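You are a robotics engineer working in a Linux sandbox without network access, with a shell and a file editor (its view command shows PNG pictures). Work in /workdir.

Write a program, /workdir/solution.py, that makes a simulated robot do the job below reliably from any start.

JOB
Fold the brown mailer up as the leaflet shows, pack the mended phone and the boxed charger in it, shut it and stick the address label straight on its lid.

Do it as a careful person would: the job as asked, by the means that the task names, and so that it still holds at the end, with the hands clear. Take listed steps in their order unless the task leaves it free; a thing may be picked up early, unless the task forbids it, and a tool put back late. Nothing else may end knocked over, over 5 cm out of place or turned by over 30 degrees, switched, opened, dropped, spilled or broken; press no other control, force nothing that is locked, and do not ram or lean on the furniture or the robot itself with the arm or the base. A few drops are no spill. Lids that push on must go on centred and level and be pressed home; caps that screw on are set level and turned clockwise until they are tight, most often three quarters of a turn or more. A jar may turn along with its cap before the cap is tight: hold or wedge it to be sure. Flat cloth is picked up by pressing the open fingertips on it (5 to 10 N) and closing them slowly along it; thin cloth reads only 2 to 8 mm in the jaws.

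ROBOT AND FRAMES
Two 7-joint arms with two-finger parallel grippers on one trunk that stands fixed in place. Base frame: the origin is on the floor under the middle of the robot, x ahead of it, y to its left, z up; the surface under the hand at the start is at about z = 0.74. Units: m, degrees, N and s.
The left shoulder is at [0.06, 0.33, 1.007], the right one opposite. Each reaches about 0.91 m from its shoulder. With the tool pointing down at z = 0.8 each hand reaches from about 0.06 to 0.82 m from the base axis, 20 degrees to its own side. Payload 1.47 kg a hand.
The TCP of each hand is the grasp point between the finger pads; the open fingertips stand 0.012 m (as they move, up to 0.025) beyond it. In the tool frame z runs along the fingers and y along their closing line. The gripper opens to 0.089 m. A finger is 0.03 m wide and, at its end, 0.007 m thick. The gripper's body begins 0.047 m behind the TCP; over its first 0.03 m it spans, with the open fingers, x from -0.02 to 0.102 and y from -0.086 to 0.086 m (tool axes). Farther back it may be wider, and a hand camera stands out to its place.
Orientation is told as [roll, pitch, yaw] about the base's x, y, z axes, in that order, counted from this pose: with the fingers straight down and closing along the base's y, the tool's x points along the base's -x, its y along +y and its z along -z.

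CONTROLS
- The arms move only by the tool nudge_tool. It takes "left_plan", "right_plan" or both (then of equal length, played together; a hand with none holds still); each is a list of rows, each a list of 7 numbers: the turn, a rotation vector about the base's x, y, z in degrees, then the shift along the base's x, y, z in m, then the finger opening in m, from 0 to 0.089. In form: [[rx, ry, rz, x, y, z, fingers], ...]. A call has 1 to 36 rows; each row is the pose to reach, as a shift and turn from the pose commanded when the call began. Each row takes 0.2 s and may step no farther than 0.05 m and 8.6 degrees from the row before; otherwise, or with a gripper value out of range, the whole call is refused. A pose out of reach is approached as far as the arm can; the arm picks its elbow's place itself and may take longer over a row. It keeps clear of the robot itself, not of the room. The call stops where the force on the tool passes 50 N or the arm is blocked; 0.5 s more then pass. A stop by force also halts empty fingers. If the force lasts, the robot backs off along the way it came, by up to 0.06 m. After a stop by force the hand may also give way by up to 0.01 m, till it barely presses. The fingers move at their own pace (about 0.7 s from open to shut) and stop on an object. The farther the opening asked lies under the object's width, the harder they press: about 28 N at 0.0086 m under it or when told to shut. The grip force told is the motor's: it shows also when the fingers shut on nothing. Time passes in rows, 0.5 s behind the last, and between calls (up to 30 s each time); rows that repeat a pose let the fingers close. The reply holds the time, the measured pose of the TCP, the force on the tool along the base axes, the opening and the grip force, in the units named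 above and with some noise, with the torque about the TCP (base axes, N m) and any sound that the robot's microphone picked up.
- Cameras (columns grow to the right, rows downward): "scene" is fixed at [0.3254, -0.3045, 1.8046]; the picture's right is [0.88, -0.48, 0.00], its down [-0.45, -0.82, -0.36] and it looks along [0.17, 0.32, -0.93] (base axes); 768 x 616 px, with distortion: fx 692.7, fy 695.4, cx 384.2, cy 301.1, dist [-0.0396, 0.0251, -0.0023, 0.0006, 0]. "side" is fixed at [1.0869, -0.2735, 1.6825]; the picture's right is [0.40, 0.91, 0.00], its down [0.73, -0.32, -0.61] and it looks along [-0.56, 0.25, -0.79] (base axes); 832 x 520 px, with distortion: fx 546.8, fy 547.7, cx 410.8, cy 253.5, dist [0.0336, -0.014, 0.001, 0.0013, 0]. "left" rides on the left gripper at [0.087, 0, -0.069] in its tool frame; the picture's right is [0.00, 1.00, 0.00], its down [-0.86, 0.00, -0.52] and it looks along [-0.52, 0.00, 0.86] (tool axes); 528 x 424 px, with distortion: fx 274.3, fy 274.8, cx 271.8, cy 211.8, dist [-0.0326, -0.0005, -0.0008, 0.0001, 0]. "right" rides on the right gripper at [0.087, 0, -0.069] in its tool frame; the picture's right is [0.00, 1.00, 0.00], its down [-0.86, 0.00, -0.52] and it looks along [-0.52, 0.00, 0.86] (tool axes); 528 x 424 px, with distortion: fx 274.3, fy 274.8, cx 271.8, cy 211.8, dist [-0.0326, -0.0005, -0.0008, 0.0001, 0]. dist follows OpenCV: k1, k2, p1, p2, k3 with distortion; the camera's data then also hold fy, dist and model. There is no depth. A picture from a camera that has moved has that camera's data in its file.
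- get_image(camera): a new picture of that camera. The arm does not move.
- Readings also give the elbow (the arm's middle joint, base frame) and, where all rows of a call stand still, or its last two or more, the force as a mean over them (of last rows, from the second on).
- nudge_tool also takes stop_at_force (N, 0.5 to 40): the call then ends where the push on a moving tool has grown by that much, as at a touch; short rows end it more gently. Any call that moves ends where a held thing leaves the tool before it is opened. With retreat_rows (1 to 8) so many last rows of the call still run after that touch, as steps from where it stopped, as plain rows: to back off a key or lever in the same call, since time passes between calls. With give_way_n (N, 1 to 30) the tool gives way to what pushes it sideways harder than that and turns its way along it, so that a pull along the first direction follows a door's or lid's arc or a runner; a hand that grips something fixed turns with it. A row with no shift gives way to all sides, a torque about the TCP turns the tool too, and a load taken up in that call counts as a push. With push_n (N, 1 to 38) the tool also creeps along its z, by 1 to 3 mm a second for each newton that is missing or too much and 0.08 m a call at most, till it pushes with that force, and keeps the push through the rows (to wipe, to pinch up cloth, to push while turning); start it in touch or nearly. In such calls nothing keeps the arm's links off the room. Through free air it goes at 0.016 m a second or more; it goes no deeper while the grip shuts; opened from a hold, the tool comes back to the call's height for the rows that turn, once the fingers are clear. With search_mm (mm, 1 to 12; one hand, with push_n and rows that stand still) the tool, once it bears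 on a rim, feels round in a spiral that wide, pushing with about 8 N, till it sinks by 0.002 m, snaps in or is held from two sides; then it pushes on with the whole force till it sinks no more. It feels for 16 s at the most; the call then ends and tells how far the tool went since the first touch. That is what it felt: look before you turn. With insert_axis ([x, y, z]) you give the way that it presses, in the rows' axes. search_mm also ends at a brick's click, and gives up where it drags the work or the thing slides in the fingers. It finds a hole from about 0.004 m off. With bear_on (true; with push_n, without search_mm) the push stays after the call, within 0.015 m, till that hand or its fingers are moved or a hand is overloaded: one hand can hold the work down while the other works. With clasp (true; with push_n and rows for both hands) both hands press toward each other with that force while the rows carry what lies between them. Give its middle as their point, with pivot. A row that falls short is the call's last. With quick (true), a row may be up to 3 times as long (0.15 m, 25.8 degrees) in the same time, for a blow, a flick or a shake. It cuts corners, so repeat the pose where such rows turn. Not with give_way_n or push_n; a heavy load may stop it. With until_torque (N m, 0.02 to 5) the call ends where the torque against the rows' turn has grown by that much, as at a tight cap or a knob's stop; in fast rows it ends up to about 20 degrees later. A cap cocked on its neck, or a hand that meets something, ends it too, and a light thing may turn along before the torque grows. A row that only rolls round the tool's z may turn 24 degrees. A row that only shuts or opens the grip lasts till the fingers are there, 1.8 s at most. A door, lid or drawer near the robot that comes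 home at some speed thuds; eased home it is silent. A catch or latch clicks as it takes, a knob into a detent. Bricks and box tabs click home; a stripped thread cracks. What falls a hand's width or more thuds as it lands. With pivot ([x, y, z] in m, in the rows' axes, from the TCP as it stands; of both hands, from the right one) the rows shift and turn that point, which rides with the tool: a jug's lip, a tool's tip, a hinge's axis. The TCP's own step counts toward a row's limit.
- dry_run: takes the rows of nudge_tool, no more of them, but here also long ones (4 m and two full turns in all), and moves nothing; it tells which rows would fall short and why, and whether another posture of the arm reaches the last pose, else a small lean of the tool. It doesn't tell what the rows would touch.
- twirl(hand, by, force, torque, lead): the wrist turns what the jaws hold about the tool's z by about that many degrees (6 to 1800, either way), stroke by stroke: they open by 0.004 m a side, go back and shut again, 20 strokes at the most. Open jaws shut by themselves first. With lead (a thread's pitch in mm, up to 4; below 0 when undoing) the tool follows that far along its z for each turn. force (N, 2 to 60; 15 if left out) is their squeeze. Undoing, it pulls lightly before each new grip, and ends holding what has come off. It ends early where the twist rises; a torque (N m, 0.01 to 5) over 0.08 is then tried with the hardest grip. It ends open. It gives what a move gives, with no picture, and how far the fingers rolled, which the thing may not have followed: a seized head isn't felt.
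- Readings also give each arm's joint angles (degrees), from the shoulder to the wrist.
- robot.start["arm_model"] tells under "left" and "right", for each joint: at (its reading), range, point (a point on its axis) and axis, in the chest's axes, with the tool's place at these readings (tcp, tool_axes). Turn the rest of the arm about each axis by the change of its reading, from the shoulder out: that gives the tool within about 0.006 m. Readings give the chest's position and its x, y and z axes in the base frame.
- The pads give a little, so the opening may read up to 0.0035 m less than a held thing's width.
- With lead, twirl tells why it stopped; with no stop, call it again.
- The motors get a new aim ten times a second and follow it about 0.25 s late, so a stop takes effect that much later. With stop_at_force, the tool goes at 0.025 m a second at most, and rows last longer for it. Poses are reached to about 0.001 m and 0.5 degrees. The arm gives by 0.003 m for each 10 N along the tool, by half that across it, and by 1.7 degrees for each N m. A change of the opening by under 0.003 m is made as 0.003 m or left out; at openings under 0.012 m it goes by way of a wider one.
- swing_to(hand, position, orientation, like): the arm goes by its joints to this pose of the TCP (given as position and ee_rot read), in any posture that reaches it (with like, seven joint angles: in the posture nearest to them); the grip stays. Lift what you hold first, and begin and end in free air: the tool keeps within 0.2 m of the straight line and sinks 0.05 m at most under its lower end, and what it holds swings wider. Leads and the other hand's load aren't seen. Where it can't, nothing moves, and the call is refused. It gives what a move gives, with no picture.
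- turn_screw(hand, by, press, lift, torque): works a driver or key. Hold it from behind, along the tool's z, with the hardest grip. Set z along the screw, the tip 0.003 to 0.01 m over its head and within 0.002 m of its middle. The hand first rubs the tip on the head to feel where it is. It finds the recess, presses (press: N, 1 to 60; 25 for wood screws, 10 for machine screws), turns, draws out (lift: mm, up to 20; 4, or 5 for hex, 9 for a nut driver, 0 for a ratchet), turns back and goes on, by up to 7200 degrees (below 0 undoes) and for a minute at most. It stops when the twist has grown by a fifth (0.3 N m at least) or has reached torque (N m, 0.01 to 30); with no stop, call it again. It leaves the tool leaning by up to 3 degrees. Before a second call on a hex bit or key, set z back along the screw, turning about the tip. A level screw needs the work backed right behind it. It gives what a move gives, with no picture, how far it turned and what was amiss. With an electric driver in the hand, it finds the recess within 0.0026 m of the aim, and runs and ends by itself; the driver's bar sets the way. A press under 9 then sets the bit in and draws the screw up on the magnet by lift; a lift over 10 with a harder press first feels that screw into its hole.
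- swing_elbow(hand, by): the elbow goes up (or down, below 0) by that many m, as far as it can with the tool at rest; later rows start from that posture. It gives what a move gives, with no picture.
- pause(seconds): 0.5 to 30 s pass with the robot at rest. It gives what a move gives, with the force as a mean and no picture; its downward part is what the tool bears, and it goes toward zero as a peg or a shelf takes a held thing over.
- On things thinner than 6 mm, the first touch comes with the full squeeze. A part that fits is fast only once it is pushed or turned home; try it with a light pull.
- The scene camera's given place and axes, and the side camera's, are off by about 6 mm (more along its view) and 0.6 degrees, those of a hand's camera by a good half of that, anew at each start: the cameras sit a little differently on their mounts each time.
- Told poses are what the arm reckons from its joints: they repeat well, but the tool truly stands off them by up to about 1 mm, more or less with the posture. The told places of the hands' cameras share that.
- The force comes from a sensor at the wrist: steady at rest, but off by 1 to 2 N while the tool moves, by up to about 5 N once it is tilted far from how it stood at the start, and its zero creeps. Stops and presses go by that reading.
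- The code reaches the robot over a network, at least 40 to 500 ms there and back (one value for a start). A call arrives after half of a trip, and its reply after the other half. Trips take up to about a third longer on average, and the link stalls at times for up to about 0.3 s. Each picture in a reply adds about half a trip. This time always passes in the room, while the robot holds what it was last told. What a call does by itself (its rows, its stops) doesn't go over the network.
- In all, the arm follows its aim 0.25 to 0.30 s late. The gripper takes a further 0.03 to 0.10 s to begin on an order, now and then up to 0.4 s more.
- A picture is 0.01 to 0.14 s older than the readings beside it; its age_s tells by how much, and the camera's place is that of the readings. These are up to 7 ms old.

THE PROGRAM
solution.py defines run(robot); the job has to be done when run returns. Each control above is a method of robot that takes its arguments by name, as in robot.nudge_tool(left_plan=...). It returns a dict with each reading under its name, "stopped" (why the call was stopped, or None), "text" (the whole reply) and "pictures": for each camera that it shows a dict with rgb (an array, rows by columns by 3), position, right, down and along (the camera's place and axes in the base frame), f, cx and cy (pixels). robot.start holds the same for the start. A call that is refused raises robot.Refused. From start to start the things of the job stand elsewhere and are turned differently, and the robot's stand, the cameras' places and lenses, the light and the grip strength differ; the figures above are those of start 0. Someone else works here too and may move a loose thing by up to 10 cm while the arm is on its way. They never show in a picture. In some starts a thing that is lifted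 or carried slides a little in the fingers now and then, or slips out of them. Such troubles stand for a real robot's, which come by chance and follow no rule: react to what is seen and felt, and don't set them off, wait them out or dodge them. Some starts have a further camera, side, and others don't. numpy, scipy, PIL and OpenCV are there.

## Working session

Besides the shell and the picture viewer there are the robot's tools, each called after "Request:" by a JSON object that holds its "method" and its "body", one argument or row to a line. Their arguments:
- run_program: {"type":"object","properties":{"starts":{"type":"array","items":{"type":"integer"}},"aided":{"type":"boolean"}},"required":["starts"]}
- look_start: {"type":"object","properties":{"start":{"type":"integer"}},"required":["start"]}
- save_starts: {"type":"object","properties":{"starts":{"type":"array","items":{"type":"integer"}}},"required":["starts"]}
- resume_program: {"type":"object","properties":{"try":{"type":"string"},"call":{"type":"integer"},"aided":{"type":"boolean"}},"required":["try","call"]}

Start 0 reads:
clock: 0.0
left_position: [0.4327, 0.1668, 1.0346]
left_ee_rot: [0.0, 0.0, -0.1]
left_ft_force: [0.0, 0.0, 0.0]
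left_ft_torque: [0.0, 0.0, 0.0]
left_opening: 0.0887
left_finger_force: 0.0
left_joint angles: [39.7, -14.4, -14.2, 120.3, -3.7, 73.7, -153.2]
left_elbow: [0.05, 0.3548, 1.303]
right_position: [0.4171, -0.2001, 1.0284]
right_ee_rot: [0.0, 0.0, 0.1]
right_ft_force: [0.0, 0.0, 0.0]
right_ft_torque: [0.0, 0.0, 0.0]
right_opening: 0.0887
right_finger_force: 0.0
right_joint angles: [80.0, -31.7, -48.2, 125.0, -23.6, 78.3, -138.6]
right_elbow: [0.0769, -0.4589, 1.2749]
chest position: [0.0001, 0.0, 1.007]
chest axes: [[1.0, 0.0004, 0.0], [-0.0004, 1.0, 0.0], [0.0, 0.0, 1.0]]
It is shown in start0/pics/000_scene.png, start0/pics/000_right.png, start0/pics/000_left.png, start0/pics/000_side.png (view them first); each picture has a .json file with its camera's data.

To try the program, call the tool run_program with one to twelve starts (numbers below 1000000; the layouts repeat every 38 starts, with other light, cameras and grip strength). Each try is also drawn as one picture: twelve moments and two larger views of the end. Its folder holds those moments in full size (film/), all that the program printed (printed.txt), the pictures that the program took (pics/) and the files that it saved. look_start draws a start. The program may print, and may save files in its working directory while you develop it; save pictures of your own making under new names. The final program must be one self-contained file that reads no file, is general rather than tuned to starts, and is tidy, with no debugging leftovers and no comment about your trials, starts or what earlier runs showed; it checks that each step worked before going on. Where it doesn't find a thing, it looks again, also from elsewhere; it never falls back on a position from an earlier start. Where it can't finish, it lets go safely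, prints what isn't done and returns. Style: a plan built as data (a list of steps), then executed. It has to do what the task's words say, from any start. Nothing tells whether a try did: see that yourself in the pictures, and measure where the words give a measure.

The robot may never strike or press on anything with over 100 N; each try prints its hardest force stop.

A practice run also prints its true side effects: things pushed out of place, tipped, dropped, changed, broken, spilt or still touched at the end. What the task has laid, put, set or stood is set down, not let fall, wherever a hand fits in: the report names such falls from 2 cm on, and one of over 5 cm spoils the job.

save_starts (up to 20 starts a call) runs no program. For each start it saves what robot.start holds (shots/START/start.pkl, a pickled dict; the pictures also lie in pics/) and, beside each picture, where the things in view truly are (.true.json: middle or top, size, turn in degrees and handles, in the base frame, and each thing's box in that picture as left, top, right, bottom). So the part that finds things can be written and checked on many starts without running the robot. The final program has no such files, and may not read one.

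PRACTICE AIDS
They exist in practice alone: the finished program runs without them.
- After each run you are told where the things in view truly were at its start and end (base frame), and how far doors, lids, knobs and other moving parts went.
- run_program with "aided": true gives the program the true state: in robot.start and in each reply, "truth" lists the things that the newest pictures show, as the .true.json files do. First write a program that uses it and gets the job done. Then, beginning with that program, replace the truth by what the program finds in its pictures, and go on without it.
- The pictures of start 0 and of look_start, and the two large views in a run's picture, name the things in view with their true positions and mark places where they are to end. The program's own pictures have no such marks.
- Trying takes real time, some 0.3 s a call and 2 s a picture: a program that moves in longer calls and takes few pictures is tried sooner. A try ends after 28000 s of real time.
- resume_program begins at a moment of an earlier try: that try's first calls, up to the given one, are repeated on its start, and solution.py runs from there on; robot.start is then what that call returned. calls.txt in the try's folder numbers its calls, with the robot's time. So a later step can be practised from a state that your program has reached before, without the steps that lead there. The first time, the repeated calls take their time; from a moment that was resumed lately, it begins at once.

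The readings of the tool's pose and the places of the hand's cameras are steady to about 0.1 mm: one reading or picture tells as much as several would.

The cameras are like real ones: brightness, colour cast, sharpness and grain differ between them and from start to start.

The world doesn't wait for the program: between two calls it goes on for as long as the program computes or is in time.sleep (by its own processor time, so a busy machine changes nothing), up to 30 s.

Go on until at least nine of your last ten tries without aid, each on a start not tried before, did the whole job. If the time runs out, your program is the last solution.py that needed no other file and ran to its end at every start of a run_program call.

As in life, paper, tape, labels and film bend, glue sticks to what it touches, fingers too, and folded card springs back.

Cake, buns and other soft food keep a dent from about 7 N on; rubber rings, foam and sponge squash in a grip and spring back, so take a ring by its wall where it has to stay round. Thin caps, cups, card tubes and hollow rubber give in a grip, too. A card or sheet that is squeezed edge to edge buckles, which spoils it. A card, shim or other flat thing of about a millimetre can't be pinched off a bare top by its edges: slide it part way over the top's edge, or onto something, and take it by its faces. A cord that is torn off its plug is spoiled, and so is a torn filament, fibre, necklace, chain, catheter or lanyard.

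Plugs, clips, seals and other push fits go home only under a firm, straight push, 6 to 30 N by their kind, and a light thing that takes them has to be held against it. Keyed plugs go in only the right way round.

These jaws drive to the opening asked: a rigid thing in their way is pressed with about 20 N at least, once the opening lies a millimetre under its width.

```bash
cd /workdir; ls -laR . | head -60; nproc; free -g; python3 -V
```

```text
.:
total 16
drwxr-xr-x  4 agent agent 4096 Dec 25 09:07 .
drwxr-xr-x 22 root  root  4096 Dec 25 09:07 ..
drwxr-xr-x  2 agent agent 4096 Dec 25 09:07 pics
drwxr-xr-x  3 agent agent 4096 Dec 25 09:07 start0

./pics:
total 8
drwxr-xr-x 2 agent agent 4096 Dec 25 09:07 .
drwxr-xr-x 4 agent agent 4096 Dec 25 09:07 ..

./start0:
total 12
drwxr-xr-x 3 agent agent 4096 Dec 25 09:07 .
drwxr-xr-x 4 agent agent 4096 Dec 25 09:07 ..
drwxr-xr-x 2 agent agent 4096 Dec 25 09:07 pics

./start0/pics:
total 1688
drwxr-xr-x 2 agent agent   4096 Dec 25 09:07 .
drwxr-xr-x 3 agent agent   4096 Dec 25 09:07 ..
-rw-r--r-- 1 agent agent    275 Jan  1  1970 000_left.json
-rw-r--r-- 1 agent agent 278861 Jan  1  1970 000_left.png
-rw-r--r-- 1 agent agent    274 Jan  1  1970 000_right.json
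-rw-r--r-- 1 agent agent 266268 Jan  1  1970 000_right.png
-rw-r--r-- 1 agent agent    275 Jan  1  1970 000_scene.json
-rw-r--r-- 1 agent agent 630328 Jan  1  1970 000_scene.png
-rw-r--r-- 1 agent agent    272 Jan  1  1970 000_side.json
-rw-r--r-- 1 agent agent 517319 Jan  1  1970 000_side.png
2
               total        used        free      shared  buff/cache   available
Mem:               3           0           3           0           0           3
Swap:              0           0           0
Python 3.13.15
```

View /workdir/start0/pics/000_scene.png

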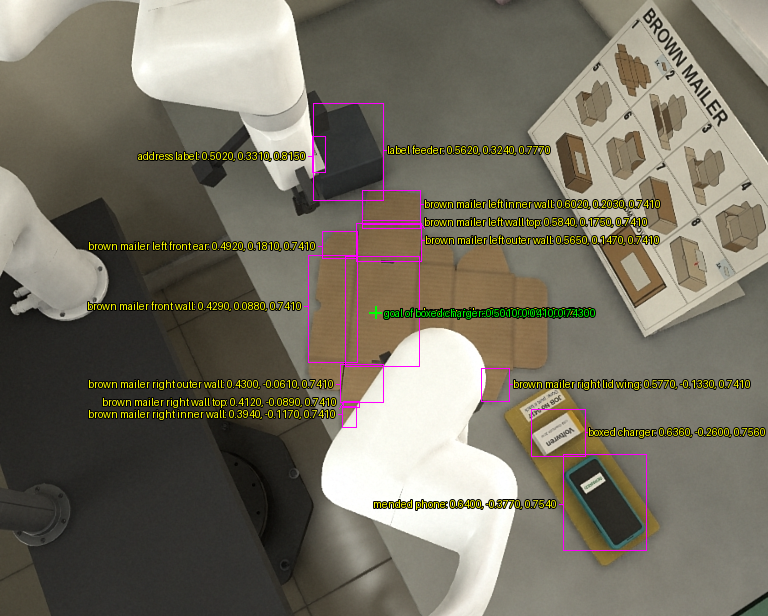

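View /workdir/start0/pics/000_right.png

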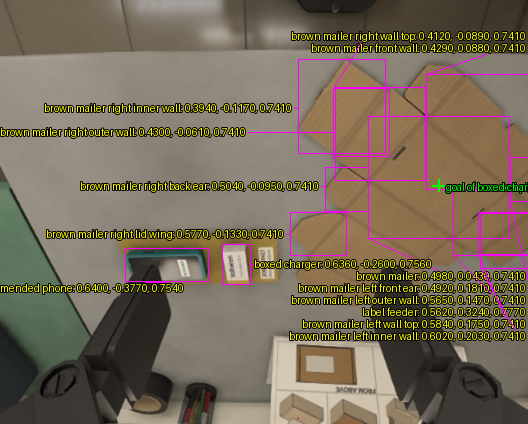

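View /workdir/start0/pics/000_left.png

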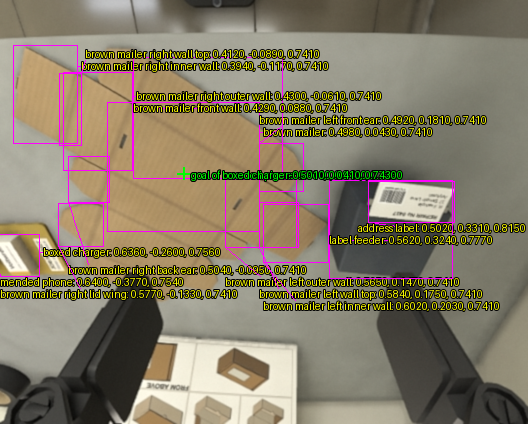

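View /workdir/start0/pics/000_side.png

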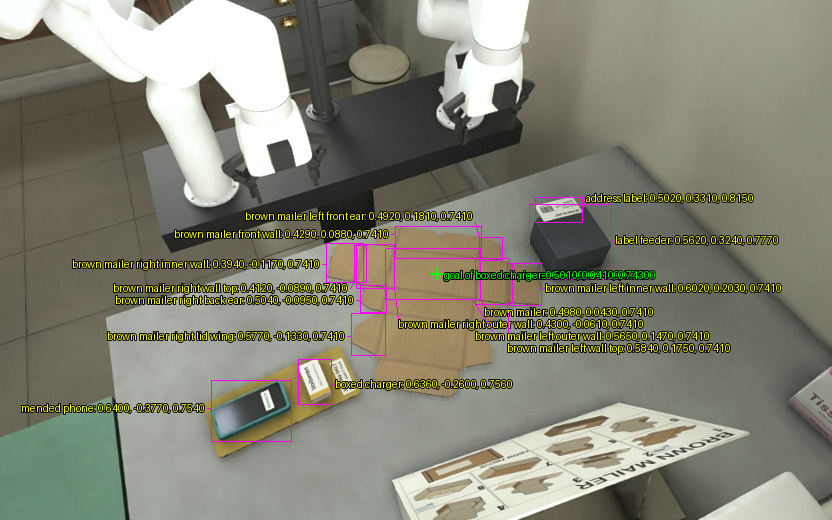

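Request:
{"method": "save_starts", "body": {
  "starts": [0,1,2,3,4,5,6,7,8,9,10,11,12,13,14,15,16,17,18,19]
}}

```text
shots/0: start.pkl, pics/000_scene.true.json, pics/000_right.true.json, pics/000_left.true.json, pics/000_side.true.json
shots/1: start.pkl, pics/000_scene.true.json, pics/000_right.true.json, pics/000_left.true.json, pics/000_side.true.json
shots/2: start.pkl, pics/000_scene.true.json, pics/000_right.true.json, pics/000_left.true.json, pics/000_side.true.json
shots/3: start.pkl, pics/000_scene.true.json, pics/000_right.true.json, pics/000_left.true.json, pics/000_side.true.json
shots/4: start.pkl, pics/000_scene.true.json, pics/000_right.true.json, pics/000_left.true.json, pics/000_side.true.json
shots/5: start.pkl, pics/000_scene.true.json, pics/000_right.true.json, pics/000_left.true.json, pics/000_side.true.json
shots/6: start.pkl, pics/000_scene.true.json, pics/000_right.true.json, pics/000_left.true.json, pics/000_side.true.json
shots/7: start.pkl, pics/000_scene.true.json, pics/000_right.true.json, pics/000_left.true.json, pics/000_side.true.json
shots/8: start.pkl, pics/000_scene.true.json, pics/000_right.true.json, pics/000_left.true.json, pics/000_side.true.json
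shots/9: start.pkl, pics/000_scene.true.json, pics/000_right.true.json, pics/000_left.true.json, pics/000_side.true.json
shots/10: start.pkl, pics/000_scene.true.json, pics/000_right.true.json, pics/000_left.true.json, pics/000_side.true.json
shots/11: start.pkl, pics/000_scene.true.json, pics/000_right.true.json, pics/000_left.true.json, pics/000_side.true.json
shots/12: start.pkl, pics/000_scene.true.json, pics/000_right.true.json, pics/000_left.true.json, pics/000_side.true.json
shots/13: start.pkl, pics/000_scene.true.json, pics/000_right.true.json, pics/000_left.true.json, pics/000_side.true.json
shots/14: start.pkl, pics/000_scene.true.json, pics/000_right.true.json, pics/000_left.true.json, pics/000_side.true.json
shots/15: start.pkl, pics/000_scene.true.json, pics/000_right.true.json, pics/000_left.true.json, pics/000_side.true.json
shots/16: start.pkl, pics/000_scene.true.json, pics/000_right.true.json, pics/000_left.true.json, pics/000_side.true.json
shots/17: start.pkl, pics/000_scene.true.json, pics/000_right.true.json, pics/000_left.true.json, pics/000_side.true.json
shots/18: start.pkl, pics/000_scene.true.json, pics/000_right.true.json, pics/000_left.true.json, pics/000_side.true.json
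shots/19: start.pkl, pics/000_scene.true.json, pics/000_right.true.json, pics/000_left.true.json, pics/000_side.true.json
```

```bash
cd /workdir; cat start0/pics/*.json; python3 -c "
import numpy, scipy, PIL, cv2; print(numpy.__version__, scipy.__version__, PIL.__version__, cv2.__version__)"; pip list 2>/dev/null; df -h /workdir
```

```text
{"position": [0.3454, 0.1666, 1.1024], "right": [-0.0019, 1.0, 0.0021], "down": [0.8555, 0.0006, 0.5179], "along": [0.5179, 0.0028, -0.8555], "f": 274.3, "cx": 271.8, "cy": 211.8, "fy": 274.8, "dist": [-0.0326, -0.0005, -0.0008, 0.0001, 0], "model": "radial", "age_s": 0.041}{"position": [0.3306, -0.2004, 1.098], "right": [-0.004, 1.0, 0.0019], "down": [0.8549, 0.0025, 0.5188], "along": [0.5187, 0.0037, -0.8549], "f": 274.3, "cx": 271.8, "cy": 211.8, "fy": 274.8, "dist": [-0.0326, -0.0005, -0.0008, 0.0001, 0], "model": "radial", "age_s": 0.032}{"position": [0.3254, -0.3045, 1.8046], "right": [0.8778, -0.479, 0.0], "down": [-0.4469, -0.819, -0.3598], "along": [0.1724, 0.3158, -0.933], "f": 692.7, "cx": 384.2, "cy": 301.1, "fy": 695.4, "dist": [-0.0396, 0.0251, -0.0023, 0.0006, 0], "model": "radial", "age_s": 0.015}{"position": [1.0869, -0.2735, 1.6825], "right": [0.4046, 0.9145, 0.0], "down": [0.726, -0.3212, -0.6081], "along": [-0.5561, 0.246, -0.7939], "f": 546.8, "cx": 410.8, "cy": 253.5, "fy": 547.7, "dist": [0.0336, -0.014, 0.001, 0.0013, 0], "model": "radial", "age_s": 0.019}2.3.5 1.16.1 12.3.0 4.12.0
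Filesystem      Size  Used Avail Use% Mounted on
/dev/vda        252G  1.5G   80G   2% /
```

Request:
{"method": "save_starts", "body": {
  "starts": [20,21,22,23,24,25,26,27,28,29,30,31,32,33,34,35,36,37]
}}

```text
shots/20: start.pkl, pics/000_scene.true.json, pics/000_right.true.json, pics/000_left.true.json, pics/000_side.true.json
shots/21: start.pkl, pics/000_scene.true.json, pics/000_right.true.json, pics/000_left.true.json, pics/000_side.true.json
shots/22: start.pkl, pics/000_scene.true.json, pics/000_right.true.json, pics/000_left.true.json, pics/000_side.true.json
shots/23: start.pkl, pics/000_scene.true.json, pics/000_right.true.json, pics/000_left.true.json, pics/000_side.true.json
shots/24: start.pkl, pics/000_scene.true.json, pics/000_right.true.json, pics/000_left.true.json, pics/000_side.true.json
shots/25: start.pkl, pics/000_scene.true.json, pics/000_right.true.json, pics/000_left.true.json, pics/000_side.true.json
shots/26: start.pkl, pics/000_scene.true.json, pics/000_right.true.json, pics/000_left.true.json, pics/000_side.true.json
shots/27: start.pkl, pics/000_scene.true.json, pics/000_right.true.json, pics/000_left.true.json, pics/000_side.true.json
shots/28: start.pkl, pics/000_scene.true.json, pics/000_right.true.json, pics/000_left.true.json, pics/000_side.true.json
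shots/29: start.pkl, pics/000_scene.true.json, pics/000_right.true.json, pics/000_left.true.json, pics/000_side.true.json
shots/30: start.pkl, pics/000_scene.true.json, pics/000_right.true.json, pics/000_left.true.json, pics/000_side.true.json
shots/31: start.pkl, pics/000_scene.true.json, pics/000_right.true.json, pics/000_left.true.json, pics/000_side.true.json
shots/32: start.pkl, pics/000_scene.true.json, pics/000_right.true.json, pics/000_left.true.json, pics/000_side.true.json
shots/33: start.pkl, pics/000_scene.true.json, pics/000_right.true.json, pics/000_left.true.json, pics/000_side.true.json
shots/34: start.pkl, pics/000_scene.true.json, pics/000_right.true.json, pics/000_left.true.json, pics/000_side.true.json
shots/35: start.pkl, pics/000_scene.true.json, pics/000_right.true.json, pics/000_left.true.json, pics/000_side.true.json
shots/36: start.pkl, pics/000_scene.true.json, pics/000_right.true.json, pics/000_left.true.json, pics/000_side.true.json
shots/37: start.pkl, pics/000_scene.true.json, pics/000_right.true.json, pics/000_left.true.json, pics/000_side.true.json
```

```bash
cd /workdir; ls -R shots/0; cat shots/0/pics/000_scene.true.json; echo; cat shots/0/pics/000_side.true.json; python3 -c "
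import pickle
d=pickle.load(open('shots/0/start.pkl','rb'))
for k,v in d.items():
    if k=='pictures':
        for c,p in v.items(): print(c,{a:(b.shape if hasattr(b,'shape') else b) for a,b in p.items()})
    else: print(k,repr(v))
"
```

```text
shots/0:
pics
start.pkl

shots/0/pics:
000_left.json
000_left.png
000_left.true.json
000_right.json
000_right.png
000_right.true.json
000_scene.json
000_scene.png
000_scene.true.json
000_side.json
000_side.png
000_side.true.json
{"time_s": 0.0, "things": [{"name": "brown mailer", "centre": [0.498, 0.043, 0.741], "size": [0.186, 0.103, 0.003], "yaw": -123.0, "tilt": 0, "foot_top_z": [0.74, 0.743], "box": [345, 256, 419, 366]}, {"name": "mended phone", "centre": [0.64, -0.377, 0.754], "size": [0.058, 0.128, 0.016], "yaw": -178.0, "tilt": 0, "foot_top_z": [0.746, 0.762], "box": [563, 454, 646, 550]}, {"name": "brown mailer inside", "top": [0.501, 0.041, 0.743], "size": [0.142, 0.076], "yaw": -123.0}, {"name": "boxed charger", "centre": [0.636, -0.26, 0.756], "size": [0.07, 0.036, 0.02], "yaw": -178.0, "tilt": 0, "foot_top_z": [0.746, 0.766], "box": [531, 409, 585, 456]}, {"name": "address label", "centre": [0.502, 0.331, 0.815], "size": [0.089, 0.046, 0.0], "yaw": -96.0, "tilt": 0, "foot_top_z": [0.815, 0.816], "box": [312, 136, 325, 172]}, {"name": "brown mailer left front ear", "centre": [0.492, 0.181, 0.741], "handles": [[0.504, 0.193, 0.741]], "moves": "turns", "axis": [0.84, -0.54, 0.0], "pivot": [0.477, 0.164, 0.741], "now": -0.0, "shut_open": [90.0, 0.0], "box": [322, 231, 357, 258]}, {"name": "brown mailer right inner wall", "centre": [0.394, -0.117, 0.741], "handles": [[0.382, -0.136, 0.741]], "moves": "turns", "axis": [-0.84, 0.54, 0.0], "pivot": [0.41, -0.092, 0.741], "now": -0.0, "shut_open": [90.0, 0.0], "box": [342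, 406, 356, 427]}, {"name": "brown mailer front wall", "centre": [0.429, 0.088, 0.741], "moves": "turns", "axis": [0.54, 0.84, 0.0], "pivot": [0.455, 0.071, 0.741], "now": 0.0, "shut_open": [90.0, 0.0], "box": [308, 255, 357, 362]}, {"name": "brown mailer right wall top", "centre": [0.412, -0.089, 0.741], "moves": "turns", "axis": [-0.84, 0.54, 0.0], "pivot": [0.414, -0.086, 0.741], "now": -0.0, "shut_open": [90.0, 0.0], "box": [343, 401, 359, 407]}, {"name": "brown mailer right back ear", "centre": [0.504, -0.095, 0.741], "handles": [[0.492, -0.107, 0.741]], "moves": "turns", "axis": [-0.84, 0.54, 0.0], "pivot": [0.518, -0.077, 0.741], "now": 0.0, "shut_open": [90.0, 0.0]}, {"name": "brown mailer right outer wall", "centre": [0.43, -0.061, 0.741], "moves": "turns", "axis": [-0.84, 0.54, 0.0], "pivot": [0.447, -0.035, 0.741], "now": -0.0, "shut_open": [90.0, 0.0], "box": [340, 364, 383, 402]}, {"name": "brown mailer left outer wall", "centre": [0.565, 0.147, 0.741], "moves": "turns", "axis": [0.84, -0.54, 0.0], "pivot": [0.549, 0.121, 0.741], "now": -0.0, "shut_open": [90.0, 0.0], "box": [356, 223, 421, 261]}, {"name": "label feeder", "centre": [0.562, 0.324, 0.777], "size": [0.12, 0.118, 0.075], "yaw": -96.0, "tilt": 0, "foot_top_z": [0.74, 0.815], "box": [313, 103, 383, 200]}, {"name": "brown mailer left wall top", "centre": [0.584, 0.175, 0.741], "moves": "turns", "axis": [0.84, -0.54, 0.0], "pivot": [0.582, 0.172, 0.741], "now": -0.0, "shut_open": [90.0, 0.0], "box": [362, 220, 420, 228]}, {"name": "brown mailer right lid wing", "centre": [0.577, -0.133, 0.741], "handles": [[0.574, -0.157, 0.741]], "moves": "turns", "axis": [-0.84, 0.54, 0.0], "pivot": [0.588, -0.113, 0.741], "now": 0.0, "shut_open": [90.0, 0.0], "box": [481, 368, 509, 401]}, {"name": "brown mailer left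 inner wall", "centre": [0.602, 0.203, 0.741], "handles": [[0.614, 0.222, 0.741]], "moves": "turns", "axis": [0.84, -0.54, 0.0], "pivot": [0.586, 0.178, 0.741], "now": -0.0, "shut_open": [90.0, 0.0], "box": [362, 190, 420, 224]}]}
{"time_s": 0.0, "things": [{"name": "brown mailer", "centre": [0.498, 0.043, 0.741], "size": [0.186, 0.103, 0.003], "yaw": -123.0, "tilt": 0, "foot_top_z": [0.74, 0.743], "box": [385, 248, 480, 299]}, {"name": "mended phone", "centre": [0.64, -0.377, 0.754], "size": [0.058, 0.128, 0.016], "yaw": -178.0, "tilt": 0, "foot_top_z": [0.746, 0.762], "box": [211, 380, 291, 441]}, {"name": "brown mailer inside", "top": [0.501, 0.041, 0.743], "size": [0.142, 0.076], "yaw": -123.0}, {"name": "boxed charger", "centre": [0.636, -0.26, 0.756], "size": [0.07, 0.036, 0.02], "yaw": -178.0, "tilt": 0, "foot_top_z": [0.746, 0.766], "box": [298, 359, 331, 404]}, {"name": "address label", "centre": [0.502, 0.331, 0.815], "size": [0.089, 0.046, 0.0], "yaw": -96.0, "tilt": 0, "foot_top_z": [0.815, 0.816], "box": [535, 197, 582, 222]}, {"name": "brown mailer left front ear", "centre": [0.492, 0.181, 0.741], "handles": [[0.504, 0.193, 0.741]], "moves": "turns", "axis": [0.84, -0.54, 0.0], "pivot": [0.477, 0.164, 0.741], "now": -0.0, "shut_open": [90.0, 0.0], "box": [479, 237, 502, 260]}, {"name": "brown mailer right inner wall", "centre": [0.394, -0.117, 0.741], "handles": [[0.382, -0.136, 0.741]], "moves": "turns", "axis": [-0.84, 0.54, 0.0], "pivot": [0.41, -0.092, 0.741], "now": -0.0, "shut_open": [90.0, 0.0], "box": [326, 243, 363, 282]}, {"name": "brown mailer front wall", "centre": [0.429, 0.088, 0.741], "moves": "turns", "axis": [0.54, 0.84, 0.0], "pivot": [0.455, 0.071, 0.741], "now": 0.0, "shut_open": [90.0, 0.0], "box": [395, 226, 481, 258]}, {"name": "brown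 mailer right wall top", "centre": [0.412, -0.089, 0.741], "moves": "turns", "axis": [-0.84, 0.54, 0.0], "pivot": [0.414, -0.086, 0.741], "now": -0.0, "shut_open": [90.0, 0.0], "box": [354, 245, 366, 282]}, {"name": "brown mailer right back ear", "centre": [0.504, -0.095, 0.741], "handles": [[0.492, -0.107, 0.741]], "moves": "turns", "axis": [-0.84, 0.54, 0.0], "pivot": [0.518, -0.077, 0.741], "now": 0.0, "shut_open": [90.0, 0.0], "box": [360, 285, 386, 312]}, {"name": "brown mailer right outer wall", "centre": [0.43, -0.061, 0.741], "moves": "turns", "axis": [-0.84, 0.54, 0.0], "pivot": [0.447, -0.035, 0.741], "now": -0.0, "shut_open": [90.0, 0.0], "box": [356, 244, 394, 288]}, {"name": "brown mailer left outer wall", "centre": [0.565, 0.147, 0.741], "moves": "turns", "axis": [0.84, -0.54, 0.0], "pivot": [0.549, 0.121, 0.741], "now": -0.0, "shut_open": [90.0, 0.0], "box": [475, 258, 509, 304]}, {"name": "label feeder", "centre": [0.562, 0.324, 0.777], "size": [0.12, 0.118, 0.075], "yaw": -96.0, "tilt": 0, "foot_top_z": [0.74, 0.815], "box": [529, 204, 611, 279]}, {"name": "brown mailer left wall top", "centre": [0.584, 0.175, 0.741], "moves": "turns", "axis": [0.84, -0.54, 0.0], "pivot": [0.582, 0.172, 0.741], "now": -0.0, "shut_open": [90.0, 0.0], "box": [507, 263, 512, 303]}, {"name": "brown mailer right lid wing", "centre": [0.577, -0.133, 0.741], "handles": [[0.574, -0.157, 0.741]], "moves": "turns", "axis": [-0.84, 0.54, 0.0], "pivot": [0.588, -0.113, 0.741], "now": 0.0, "shut_open": [90.0, 0.0], "box": [351, 313, 385, 355]}, {"name": "brown mailer left inner wall", "centre": [0.602, 0.203, 0.741], "handles": [[0.614, 0.222, 0.741]], "moves": "turns", "axis": [0.84, -0.54, 0.0], "pivot": [0.586, 0.178, 0.741], "now": -0.0, "shut_open": [90.0, 0.0], "box": [509, 263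, 541, 305]}]}stopped None
text 'clock: 0.0\nleft_position: [0.4327, 0.1668, 1.0346]\nleft_ee_rot: [0.0, 0.0, -0.1]\nleft_ft_force: [0.0, 0.0, 0.0]\nleft_ft_torque: [0.0, 0.0, 0.0]\nleft_opening: 0.0887\nleft_finger_force: 0.0\nleft_joint angles: [39.7, -14.4, -14.2, 120.3, -3.7, 73.7, -153.2]\nleft_elbow: [0.05, 0.3548, 1.303]\nright_position: [0.4171, -0.2001, 1.0284]\nright_ee_rot: [0.0, 0.0, 0.1]\nright_ft_force: [0.0, 0.0, 0.0]\nright_ft_torque: [0.0, 0.0, 0.0]\nright_opening: 0.0887\nright_finger_force: 0.0\nright_joint angles: [80.0, -31.7, -48.2, 125.0, -23.6, 78.3, -138.6]\nright_elbow: [0.0769, -0.4589, 1.2749]\nchest position: [0.0001, 0.0, 1.007]\nchest axes: [[1.0, 0.0004, 0.0], [-0.0004, 1.0, 0.0], [0.0, 0.0, 1.0]]'
clock 0.0
left_position [0.4327, 0.1668, 1.0346]
left_ee_rot [0.0, 0.0, -0.1]
left_ft_force [0.0, 0.0, 0.0]
left_ft_torque [0.0, 0.0, 0.0]
left_opening 0.0887
left_finger_force 0.0
left_joint angles [39.7, -14.4, -14.2, 120.3, -3.7, 73.7, -153.2]
left_elbow [0.05, 0.3548, 1.303]
right_position [0.4171, -0.2001, 1.0284]
right_ee_rot [0.0, 0.0, 0.1]
right_ft_force [0.0, 0.0, 0.0]
right_ft_torque [0.0, 0.0, 0.0]
right_opening 0.0887
right_finger_force 0.0
right_joint angles [80.0, -31.7, -48.2, 125.0, -23.6, 78.3, -138.6]
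right_elbow [0.0769, -0.4589, 1.2749]
chest position [0.0001, 0.0, 1.007]
chest axes [[1.0, 0.0004, 0.0], [-0.0004, 1.0, 0.0], [0.0, 0.0, 1.0]]
scene {'position': (3,), 'right': (3,), 'down': (3,), 'along': (3,), 'f': 692.7, 'cx': 384.2, 'cy': 301.1, 'fy': 695.4, 'dist': (5,), 'model': 'radial', 'age_s': 0.015, 'rgb': (616, 768, 3)}
right {'position': (3,), 'right': (3,), 'down': (3,), 'along': (3,), 'f': 274.3, 'cx': 271.8, 'cy': 211.8, 'fy': 274.8, 'dist': (5,), 'model': 'radial', 'age_s': 0.032, 'rgb': (424, 528, 3)}
left {'position': (3,), 'right': (3,), 'down': (3,), 'along': (3,), 'f': 274.3, 'cx': 271.8, 'cy': 211.8, 'fy': 274.8, 'dist': (5,), 'model': 'radial', 'age_s': 0.041, 'rgb': (424, 528, 3)}
side {'position': (3,), 'right': (3,), 'down': (3,), 'along': (3,), 'f': 546.8, 'cx': 410.8, 'cy': 253.5, 'fy': 547.7, 'dist': (5,), 'model': 'radial', 'age_s': 0.019, 'rgb': (520, 832, 3)}
arm_model {'left': {'at': [39.66, -14.39, -14.22, 120.33, -3.69, 73.67, -153.19], 'range': [[-175.0, 175.0], [-116.0, 118.0], [-175.0, 175.0], [-3.0, 181.0], [-175.0, 175.0], [-95.0, 178.0], [-175.0, 175.0]], 'point': [[0.06, 0.33, 0.0], [0.06, 0.33, 0.0], [0.0039, 0.3765, 0.2838], [0.0501, 0.3549, 0.2965], [0.3649, 0.2009, 0.2744], [0.3649, 0.2009, 0.2744], [0.4327, 0.1665, 0.1773]], 'axis': [[0.0, 0.0, -1.0], [0.6382, 0.7699, 0.0], [0.1913, -0.1586, -0.9686], [0.4354, 0.8982, -0.0611], [-0.8559, 0.434, 0.2812], [0.4524, 0.8918, 0.0007], [-0.0002, -0.0007, 1.0]], 'slides': [False, False, False, False, False, False, False], 'tcp': [0.4327, 0.1666, 0.0275], 'tool_axes': [[-1.0, 0.0016, -0.0002], [0.0016, 1.0, 0.0007], [0.0002, 0.0007, -1.0]]}, 'right': {'at': [80.02, -31.66, -48.23, 124.97, -23.56, 78.34, -138.62], 'range': [[-175.0, 175.0], [-116.0, 118.0], [-175.0, 175.0], [-3.0, 181.0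], [-175.0, 175.0], [-95.0, 178.0], [-175.0, 175.0]], 'point': [[0.06, -0.33, 0.0], [0.06, -0.33, 0.0], [0.0333, -0.4815, 0.2494], [0.0771, -0.4589, 0.2677], [0.3599, -0.2508, 0.2684], [0.3599, -0.2508, 0.2684], [0.417, -0.2005, 0.1715]], 'axis': [[0.0, 0.0, 1.0], [-0.9849, 0.1734, 0.0], [-0.091, -0.517, 0.8512], [-0.546, 0.7407, 0.3915], [0.7347, 0.6479, -0.2013], [-0.6615, 0.75, -0.0001], [0.0007, 0.0005, -1.0]], 'slides': [False, False, False, False, False, False, False], 'tcp': [0.4171, -0.2004, 0.0217], 'tool_axes': [[-1.0, -0.0005, -0.0007], [-0.0005, 1.0, 0.0005], [0.0007, 0.0005, -1.0]]}}
```

```bash
cd /workdir; mkdir -p dev; cat > dev/summ.py <<'E'
import json,glob,pickle,numpy as np
for s in range(38):
    T={}
    for f in glob.glob(f'shots/{s}/pics/*.true.json'):
        for t in json.load(open(f))['things']: T[t['name']]=t
    d=pickle.load(open(f'shots/{s}/start.pkl','rb'))
    def f(n):
        t=T.get(n)
        if not t: return n+' --'
        return f"{t['centre']} {t['size']} {t['yaw']}"
    print(s,list(d['pictures']),'chest',d['chest position'],d['chest axes'][0])
    for n in ['brown mailer','mended phone','boxed charger','address label','label feeder']: print('    ',n,f(n))
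    if s==0: names=set()
    names|=set(T)
print(sorted(names))
E
python3 dev/summ.py
```

```text
0 ['scene', 'right', 'left', 'side'] chest [0.0001, 0.0, 1.007] [1.0, 0.0004, 0.0]
     brown mailer [0.498, 0.043, 0.741] [0.186, 0.103, 0.003] -123.0
     mended phone [0.64, -0.377, 0.754] [0.058, 0.128, 0.016] -178.0
     boxed charger [0.636, -0.26, 0.756] [0.07, 0.036, 0.02] -178.0
     address label [0.502, 0.331, 0.815] [0.089, 0.046, 0.0] -96.0
     label feeder [0.562, 0.324, 0.777] [0.12, 0.118, 0.075] -96.0
1 ['scene', 'right', 'left', 'side'] chest [-0.0001, 0.0, 1.0068] [1.0, 0.0004, 0.0]
     brown mailer [0.581, -0.116, 0.741] [0.186, 0.103, 0.003] -41.0
     mended phone [0.507, -0.493, 0.754] [0.058, 0.128, 0.016] 163.0
     boxed charger [0.541, -0.381, 0.756] [0.07, 0.036, 0.02] 163.0
     address label [0.616, 0.173, 0.815] [0.089, 0.046, 0.0] -61.0
     label feeder [0.669, 0.203, 0.777] [0.12, 0.118, 0.075] -61.0
2 ['scene', 'right', 'left', 'side'] chest [0.0, 0.0, 1.0072] [1.0, 0.0004, 0.0]
     brown mailer [0.588, -0.024, 0.742] [0.186, 0.103, 0.003] -151.0
     mended phone [0.727, -0.356, 0.754] [0.058, 0.128, 0.016] -17.0
     boxed charger [0.693, -0.468, 0.756] [0.07, 0.036, 0.02] -17.0
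     address label [0.596, 0.28, 0.815] [0.089, 0.046, 0.0] -86.0
     label feeder [0.656, 0.285, 0.777] [0.12, 0.118, 0.075] -86.0
3 ['scene', 'right', 'left', 'side'] chest [-0.0, 0.0, 1.007] [1.0, 0.0004, 0.0]
     brown mailer [0.496, -0.091, 0.741] [0.186, 0.103, 0.003] -58.0
     mended phone [0.647, -0.491, 0.754] [0.058, 0.128, 0.016] -120.0
     boxed charger [0.546, -0.432, 0.756] [0.07, 0.036, 0.02] -120.0
     address label [0.504, 0.202, 0.815] [0.089, 0.046, 0.0] -60.0
     label feeder label feeder --
4 ['scene', 'right', 'left', 'side'] chest [-0.0001, 0.0, 1.007] [1.0, 0.0004, 0.0]
     brown mailer [0.606, 0.095, 0.741] [0.186, 0.103, 0.003] -121.0
     mended phone [0.639, -0.318, 0.754] [0.058, 0.128, 0.016] -175.0
     boxed charger [0.629, -0.201, 0.756] [0.07, 0.036, 0.02] -175.0
     address label [0.684, 0.404, 0.815] [0.089, 0.046, 0.0] -61.0
     label feeder [0.736, 0.433, 0.777] [0.12, 0.118, 0.075] -61.0
5 ['scene', 'right', 'left', 'side'] chest [-0.0001, -0.0001, 1.0069] [1.0, 0.0, 0.0]
     brown mailer [0.543, 0.072, 0.741] [0.186, 0.103, 0.003] -89.0
     mended phone [0.687, -0.282, 0.754] [0.058, 0.128, 0.016] 139.0
     boxed charger [0.764, -0.194, 0.756] [0.07, 0.036, 0.02] 139.0
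     address label [0.672, 0.381, 0.815] [0.089, 0.046, 0.0] -55.0
     label feeder label feeder --
6 ['scene', 'right', 'left', 'side'] chest [0.0001, -0.0001, 1.007] [1.0, 0.0004, 0.0]
     brown mailer [0.564, -0.069, 0.741] [0.186, 0.103, 0.003] -117.0
     mended phone [0.63, -0.399, 0.754] [0.058, 0.128, 0.016] -55.0
     boxed charger [0.534, -0.467, 0.756] [0.07, 0.036, 0.02] -55.0
     address label [0.579, 0.26, 0.815] [0.089, 0.046, 0.0] -70.0
     label feeder label feeder --
7 ['scene', 'right', 'left', 'side'] chest [-0.0001, 0.0001, 1.0069] [1.0, 0.0004, 0.0]
     brown mailer [0.442, -0.085, 0.741] [0.186, 0.103, 0.003] -117.0
     mended phone [0.538, -0.391, 0.754] [0.058, 0.128, 0.016] 72.0
     boxed charger [0.649, -0.426, 0.756] [0.07, 0.036, 0.02] 72.0
     address label [0.504, 0.223, 0.815] [0.089, 0.046, 0.0] -85.0
     label feeder label feeder --
8 ['scene', 'right', 'left', 'side'] chest [-0.0001, -0.0, 1.007] [1.0, 0.0, 0.0]
     brown mailer [0.587, -0.094, 0.741] [0.186, 0.103, 0.003] -63.0
     mended phone [0.728, -0.367, 0.754] [0.058, 0.128, 0.016] 38.0
     boxed charger [0.799, -0.46, 0.756] [0.07, 0.036, 0.02] 38.0
     address label [0.684, 0.229, 0.815] [0.089, 0.046, 0.0] -60.0
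     label feeder label feeder --
9 ['scene', 'right', 'left', 'side'] chest [0.0, 0.0001, 1.007] [1.0, 0.0004, 0.0]
     brown mailer [0.434, 0.051, 0.741] [0.186, 0.103, 0.003] -116.0
     mended phone [0.481, -0.378, 0.754] [0.058, 0.128, 0.016] 155.0
     boxed charger [0.53, -0.271, 0.756] [0.07, 0.036, 0.02] 155.0
     address label [0.431, 0.402, 0.815] [0.089, 0.046, 0.0] -108.0
     label feeder label feeder --
10 ['scene', 'right', 'left', 'side'] chest [-0.0002, -0.0001, 1.0069] [1.0, 0.0004, 0.0]
     brown mailer [0.484, 0.085, 0.741] [0.186, 0.103, 0.003] -79.0
     mended phone [0.565, -0.223, 0.754] [0.058, 0.128, 0.016] 0.0
     boxed charger [0.565, -0.34, 0.756] [0.07, 0.036, 0.02] 0.0
     address label [0.506, 0.347, 0.815] [0.089, 0.046, 0.0] -60.0
     label feeder label feeder --
11 ['scene', 'right', 'left', 'side'] chest [0.0, -0.0001, 1.0068] [1.0, 0.0004, 0.0]
     brown mailer [0.591, 0.041, 0.741] [0.186, 0.103, 0.003] -93.0
     mended phone [0.645, -0.285, 0.754] [0.058, 0.128, 0.016] -105.0
     boxed charger [0.532, -0.254, 0.756] [0.07, 0.036, 0.02] -105.0
     address label [0.581, 0.311, 0.815] [0.089, 0.046, 0.0] -56.0
     label feeder [0.631, 0.344, 0.777] [0.12, 0.118, 0.075] -56.0
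12 ['scene', 'right', 'left', 'side'] chest [-0.0003, -0.0001, 1.007] [1.0, 0.0004, 0.0]
     brown mailer [0.586, -0.029, 0.741] [0.186, 0.103, 0.003] -86.0
     mended phone [0.789, -0.461, 0.754] [0.058, 0.128, 0.016] -146.0
     boxed charger [0.723, -0.364, 0.756] [0.07, 0.036, 0.02] -146.0
     address label [0.74, 0.292, 0.815] [0.089, 0.046, 0.0] -113.0
     label feeder label feeder --
13 ['scene', 'right', 'left', 'side'] chest [0.0002, -0.0, 1.007] [1.0, 0.0004, 0.0]
     brown mailer [0.539, 0.048, 0.741] [0.186, 0.103, 0.003] -111.0
     mended phone [0.773, -0.333, 0.754] [0.058, 0.128, 0.016] -76.0
     boxed charger [0.66, -0.362, 0.756] [0.07, 0.036, 0.02] -76.0
     address label [0.601, 0.309, 0.815] [0.089, 0.046, 0.0] -74.0
     label feeder label feeder --
14 ['scene', 'right', 'left', 'side'] chest [0.0001, 0.0, 1.007] [1.0, 0.0004, 0.0]
     brown mailer [0.539, 0.024, 0.741] [0.186, 0.103, 0.003] -77.0
     mended phone [0.717, -0.225, 0.754] [0.058, 0.128, 0.016] -12.0
     boxed charger [0.693, -0.34, 0.756] [0.07, 0.036, 0.02] -12.0
     address label [0.58, 0.275, 0.815] [0.089, 0.046, 0.0] -88.0
     label feeder [0.64, 0.276, 0.777] [0.12, 0.118, 0.075] -88.0
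15 ['scene', 'right', 'left', 'side'] chest [-0.0001, 0.0001, 1.0068] [1.0, 0.0004, 0.0]
     brown mailer [0.577, 0.141, 0.741] [0.186, 0.103, 0.003] -62.0
     mended phone [0.634, -0.231, 0.754] [0.058, 0.128, 0.016] 20.0
     boxed charger [0.674, -0.341, 0.756] [0.07, 0.036, 0.02] 20.0
     address label [0.631, 0.422, 0.815] [0.089, 0.046, 0.0] -81.0
     label feeder label feeder --
16 ['scene', 'right', 'left', 'side'] chest [-0.0, 0.0, 1.0072] [1.0, 0.0004, 0.0]
     brown mailer [0.535, 0.082, 0.741] [0.186, 0.103, 0.003] -62.0
     mended phone [0.671, -0.34, 0.754] [0.058, 0.128, 0.016] -110.0
     boxed charger [0.562, -0.299, 0.756] [0.07, 0.036, 0.02] -110.0
     address label [0.439, 0.382, 0.815] [0.089, 0.046, 0.0] -83.0
     label feeder [0.498, 0.389, 0.777] [0.12, 0.118, 0.075] -83.0
17 ['scene', 'right', 'left', 'side'] chest [0.0, 0.0001, 1.0069] [1.0, 0.0004, 0.0]
     brown mailer [0.605, 0.068, 0.741] [0.186, 0.103, 0.003] -66.0
     mended phone [0.646, -0.332, 0.754] [0.058, 0.128, 0.016] 97.0
     boxed charger [0.762, -0.318, 0.756] [0.07, 0.036, 0.02] 97.0
     address label [0.67, 0.39, 0.815] [0.089, 0.046, 0.0] -103.0
     label feeder label feeder --
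18 ['scene', 'right', 'left', 'side'] chest [-0.0001, 0.0003, 1.007] [1.0, 0.0004, 0.0]
     brown mailer [0.443, 0.164, 0.741] [0.186, 0.103, 0.003] -115.0
     mended phone [0.655, -0.183, 0.754] [0.058, 0.128, 0.016] -90.0
     boxed charger [0.538, -0.183, 0.756] [0.07, 0.036, 0.02] -90.0
     address label [0.531, 0.442, 0.815] [0.089, 0.046, 0.0] -107.0
     label feeder [0.589, 0.425, 0.777] [0.12, 0.118, 0.075] -107.0
19 ['scene', 'right', 'left', 'side'] chest [-0.0002, 0.0001, 1.0069] [1.0, 0.0004, 0.0]
     brown mailer [0.496, 0.056, 0.741] [0.186, 0.103, 0.003] -87.0
     mended phone [0.534, -0.335, 0.754] [0.058, 0.128, 0.016] 57.0
     boxed charger [0.632, -0.399, 0.756] [0.07, 0.036, 0.02] 57.0
     address label [0.567, 0.328, 0.815] [0.089, 0.046, 0.0] -102.0
     label feeder label feeder --
20 ['scene', 'right', 'left', 'side'] chest [-0.0, -0.0001, 1.0069] [1.0, 0.0004, 0.0]
     brown mailer [0.434, -0.06, 0.741] [0.186, 0.103, 0.003] -45.0
     mended phone [0.585, -0.359, 0.754] [0.058, 0.128, 0.016] -86.0
     boxed charger [0.468, -0.366, 0.756] [0.07, 0.036, 0.02] -86.0
     address label [0.426, 0.228, 0.815] [0.089, 0.046, 0.0] -53.0
     label feeder [0.474, 0.265, 0.777] [0.12, 0.118, 0.075] -53.0
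21 ['scene', 'right', 'left', 'side'] chest [0.0, 0.0001, 1.0069] [1.0, 0.0004, 0.0]
     brown mailer [0.427, 0.02, 0.741] [0.186, 0.103, 0.003] -94.0
     mended phone [0.54, -0.405, 0.754] [0.058, 0.128, 0.016] -141.0
     boxed charger [0.467, -0.314, 0.756] [0.07, 0.036, 0.02] -141.0
     address label [0.484, 0.349, 0.815] [0.089, 0.046, 0.0] -126.0
     label feeder [0.533, 0.314, 0.777] [0.12, 0.118, 0.075] -126.0
22 ['scene', 'right', 'left', 'side'] chest [-0.0001, -0.0002, 1.007] [1.0, 0.0, 0.0]
     brown mailer [0.462, -0.033, 0.741] [0.186, 0.103, 0.003] -138.0
     mended phone [0.575, -0.401, 0.754] [0.058, 0.128, 0.016] 117.0
     boxed charger [0.68, -0.348, 0.756] [0.07, 0.036, 0.02] 117.0
     address label [0.5, 0.268, 0.815] [0.089, 0.046, 0.0] -83.0
     label feeder label feeder --
23 ['scene', 'right', 'left', 'side'] chest [0.0001, 0.0001, 1.007] [1.0, 0.0004, 0.0]
     brown mailer [0.529, -0.036, 0.741] [0.186, 0.103, 0.003] -107.0
     mended phone [0.797, -0.414, 0.754] [0.058, 0.128, 0.016] -90.0
     boxed charger [0.68, -0.414, 0.756] [0.07, 0.036, 0.02] -90.0
     address label [0.548, 0.277, 0.815] [0.089, 0.046, 0.0] -84.0
     label feeder [0.608, 0.283, 0.777] [0.12, 0.118, 0.075] -84.0
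24 ['scene', 'right', 'left', 'side'] chest [-0.0002, -0.0001, 1.007] [1.0, 0.0, 0.0]
     brown mailer [0.568, 0.057, 0.741] [0.186, 0.103, 0.003] -37.0
     mended phone [0.674, -0.211, 0.754] [0.058, 0.128, 0.016] 20.0
     boxed charger [0.713, -0.321, 0.756] [0.07, 0.036, 0.02] 20.0
     address label [0.535, 0.402, 0.815] [0.089, 0.046, 0.0] -77.0
     label feeder label feeder --
25 ['scene', 'right', 'left', 'side'] chest [0.0001, -0.0001, 1.0069] [1.0, 0.0004, 0.0]
     brown mailer [0.415, 0.089, 0.741] [0.186, 0.103, 0.003] -94.0
     mended phone [0.417, -0.373, 0.754] [0.058, 0.128, 0.016] 134.0
     boxed charger [0.501, -0.291, 0.756] [0.07, 0.036, 0.02] 134.0
     address label [0.488, 0.351, 0.815] [0.089, 0.046, 0.0] -65.0
     label feeder label feeder --
26 ['scene', 'right', 'left', 'side'] chest [-0.0, -0.0, 1.007] [1.0, 0.0, 0.0]
     brown mailer [0.457, -0.086, 0.741] [0.186, 0.103, 0.003] -85.0
     mended phone [0.651, -0.392, 0.754] [0.058, 0.128, 0.016] -91.0
     boxed charger [0.534, -0.391, 0.756] [0.07, 0.036, 0.02] -91.0
     address label [0.554, 0.17, 0.815] [0.089, 0.046, 0.0] -59.0
     label feeder [0.606, 0.201, 0.777] [0.12, 0.118, 0.075] -59.0
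27 ['scene', 'right', 'left', 'side'] chest [-0.0002, -0.0001, 1.007] [1.0, 0.0, 0.0]
     brown mailer [0.55, -0.08, 0.741] [0.186, 0.103, 0.003] -100.0
     mended phone [0.578, -0.381, 0.754] [0.058, 0.128, 0.016] -1.0
     boxed charger [0.576, -0.498, 0.756] [0.07, 0.036, 0.02] -1.0
     address label [0.633, 0.249, 0.815] [0.089, 0.046, 0.0] -121.0
     label feeder label feeder --
28 ['scene', 'right', 'left', 'side'] chest [0.0002, 0.0001, 1.0071] [1.0, 0.0, 0.0]
     brown mailer [0.41, 0.103, 0.741] [0.186, 0.103, 0.003] -104.0
     mended phone [0.528, -0.353, 0.754] [0.058, 0.128, 0.016] 168.0
     boxed charger [0.553, -0.239, 0.756] [0.07, 0.036, 0.02] 168.0
     address label [0.515, 0.382, 0.815] [0.089, 0.046, 0.0] -84.0
     label feeder label feeder --
29 ['scene', 'right', 'left', 'side'] chest [-0.0002, -0.0001, 1.007] [1.0, 0.0004, 0.0]
     brown mailer [0.535, 0.073, 0.741] [0.186, 0.103, 0.003] -145.0
     mended phone [0.611, -0.294, 0.754] [0.058, 0.128, 0.016] -66.0
     boxed charger [0.504, -0.341, 0.756] [0.07, 0.036, 0.02] -66.0
     address label [0.51, 0.375, 0.815] [0.089, 0.046, 0.0] -94.0
     label feeder [0.57, 0.371, 0.777] [0.12, 0.118, 0.075] -94.0
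30 ['scene', 'right', 'left', 'side'] chest [0.0001, 0.0001, 1.007] [1.0, 0.0, 0.0]
     brown mailer [0.44, -0.139, 0.741] [0.186, 0.103, 0.003] -102.0
     mended phone [0.551, -0.405, 0.754] [0.058, 0.128, 0.016] -11.0
     boxed charger [0.528, -0.52, 0.756] [0.07, 0.036, 0.02] -11.0
     address label [0.438, 0.235, 0.815] [0.089, 0.046, 0.0] -98.0
     label feeder [0.498, 0.227, 0.777] [0.12, 0.118, 0.075] -98.0
31 ['scene', 'right', 'left', 'side'] chest [-0.0001, 0.0001, 1.0071] [1.0, 0.0004, 0.0]
     brown mailer [0.491, 0.038, 0.741] [0.186, 0.103, 0.003] -104.0
     mended phone [0.552, -0.352, 0.754] [0.058, 0.128, 0.016] 119.0
     boxed charger [0.654, -0.295, 0.756] [0.07, 0.036, 0.02] 119.0
     address label [0.582, 0.309, 0.815] [0.089, 0.046, 0.0] -65.0
     label feeder label feeder --
32 ['scene', 'right', 'left', 'side'] chest [-0.0, -0.0002, 1.007] [1.0, 0.0004, 0.0]
     brown mailer [0.457, -0.069, 0.741] [0.186, 0.103, 0.003] -112.0
     mended phone [0.721, -0.476, 0.754] [0.058, 0.128, 0.016] -106.0
     boxed charger [0.609, -0.444, 0.756] [0.07, 0.036, 0.02] -106.0
     address label [0.532, 0.259, 0.815] [0.089, 0.046, 0.0] -122.0
     label feeder label feeder --
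33 ['scene', 'right', 'left', 'side'] chest [0.0001, -0.0001, 1.0071] [1.0, 0.0004, 0.0]
     brown mailer [0.575, 0.009, 0.741] [0.186, 0.103, 0.003] -92.0
     mended phone [0.67, -0.35, 0.754] [0.058, 0.128, 0.016] 168.0
     boxed charger [0.695, -0.236, 0.756] [0.07, 0.036, 0.02] 168.0
     address label [0.561, 0.376, 0.815] [0.089, 0.046, 0.0] -121.0
     label feeder [0.612, 0.345, 0.777] [0.12, 0.118, 0.075] -121.0
34 ['scene', 'right', 'left', 'side'] chest [0.0002, -0.0, 1.0068] [1.0, 0.0004, 0.0]
     brown mailer [0.473, -0.09, 0.741] [0.186, 0.103, 0.003] -114.0
     mended phone [0.372, -0.377, 0.754] [0.058, 0.128, 0.016] -12.0
     boxed charger [0.347, -0.491, 0.756] [0.07, 0.036, 0.02] -12.0
     address label [0.38, 0.245, 0.815] [0.089, 0.046, 0.0] -71.0
     label feeder label feeder --
35 ['scene', 'right', 'left', 'side'] chest [0.0002, 0.0, 1.0068] [1.0, 0.0004, 0.0]
     brown mailer [0.47, -0.069, 0.741] [0.186, 0.103, 0.003] -53.0
     mended phone [0.627, -0.382, 0.754] [0.058, 0.128, 0.016] 59.0
     boxed charger [0.727, -0.442, 0.756] [0.07, 0.036, 0.02] 59.0
     address label [0.577, 0.299, 0.815] [0.089, 0.046, 0.0] -105.0
     label feeder label feeder --
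36 ['scene', 'right', 'left', 'side'] chest [0.0, 0.0, 1.0072] [1.0, 0.0004, 0.0]
     brown mailer [0.593, 0.046, 0.741] [0.186, 0.103, 0.003] -122.0
     mended phone [0.596, -0.37, 0.754] [0.058, 0.128, 0.016] 131.0
     boxed charger [0.684, -0.293, 0.756] [0.07, 0.036, 0.02] 131.0
     address label [0.631, 0.357, 0.815] [0.089, 0.046, 0.0] -82.0
     label feeder label feeder --
37 ['scene', 'right', 'left', 'side'] chest [0.0001, 0.0001, 1.0071] [1.0, 0.0004, 0.0]
     brown mailer [0.59, -0.112, 0.741] [0.186, 0.103, 0.003] -108.0
     mended phone [0.74, -0.491, 0.754] [0.058, 0.128, 0.016] -144.0
     boxed charger [0.671, -0.396, 0.756] [0.07, 0.036, 0.02] -144.0
     address label [0.59, 0.198, 0.815] [0.089, 0.046, 0.0] -88.0
     label feeder [0.65, 0.2, 0.777] [0.12, 0.118, 0.075] -88.0
['address label', 'boxed charger', 'brown mailer', 'brown mailer back wall', 'brown mailer front wall', 'brown mailer inside', 'brown mailer left back ear', 'brown mailer left front ear', 'brown mailer left inner wall', 'brown mailer left lid wing', 'brown mailer left outer wall', 'brown mailer left wall top', 'brown mailer lid', 'brown mailer right back ear', 'brown mailer right front ear', 'brown mailer right inner wall', 'brown mailer right lid wing', 'brown mailer right outer wall', 'brown mailer right wall top', 'brown mailer tuck flap', 'label feeder', 'mended phone', 'yellow job board']
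```

```bash
cd /workdir; python3 -c "
import cv2,numpy as np
ims=[cv2.resize(cv2.imread(f'shots/{s}/pics/000_scene.png'),(512,410),interpolation=cv2.INTER_AREA) for s in range(12)]
cv2.imwrite('dev/m.png',np.vstack([np.hstack(ims[i*4:i*4+4]) for i in range(3)]))
im=cv2.imread('shots/0/pics/000_scene.png')
cv2.imwrite('dev/leaf.png',cv2.resize(im[0:340,520:768],None,fx=4,fy=4,interpolation=cv2.INTER_CUBIC))
"
```

```text
(no output)
```

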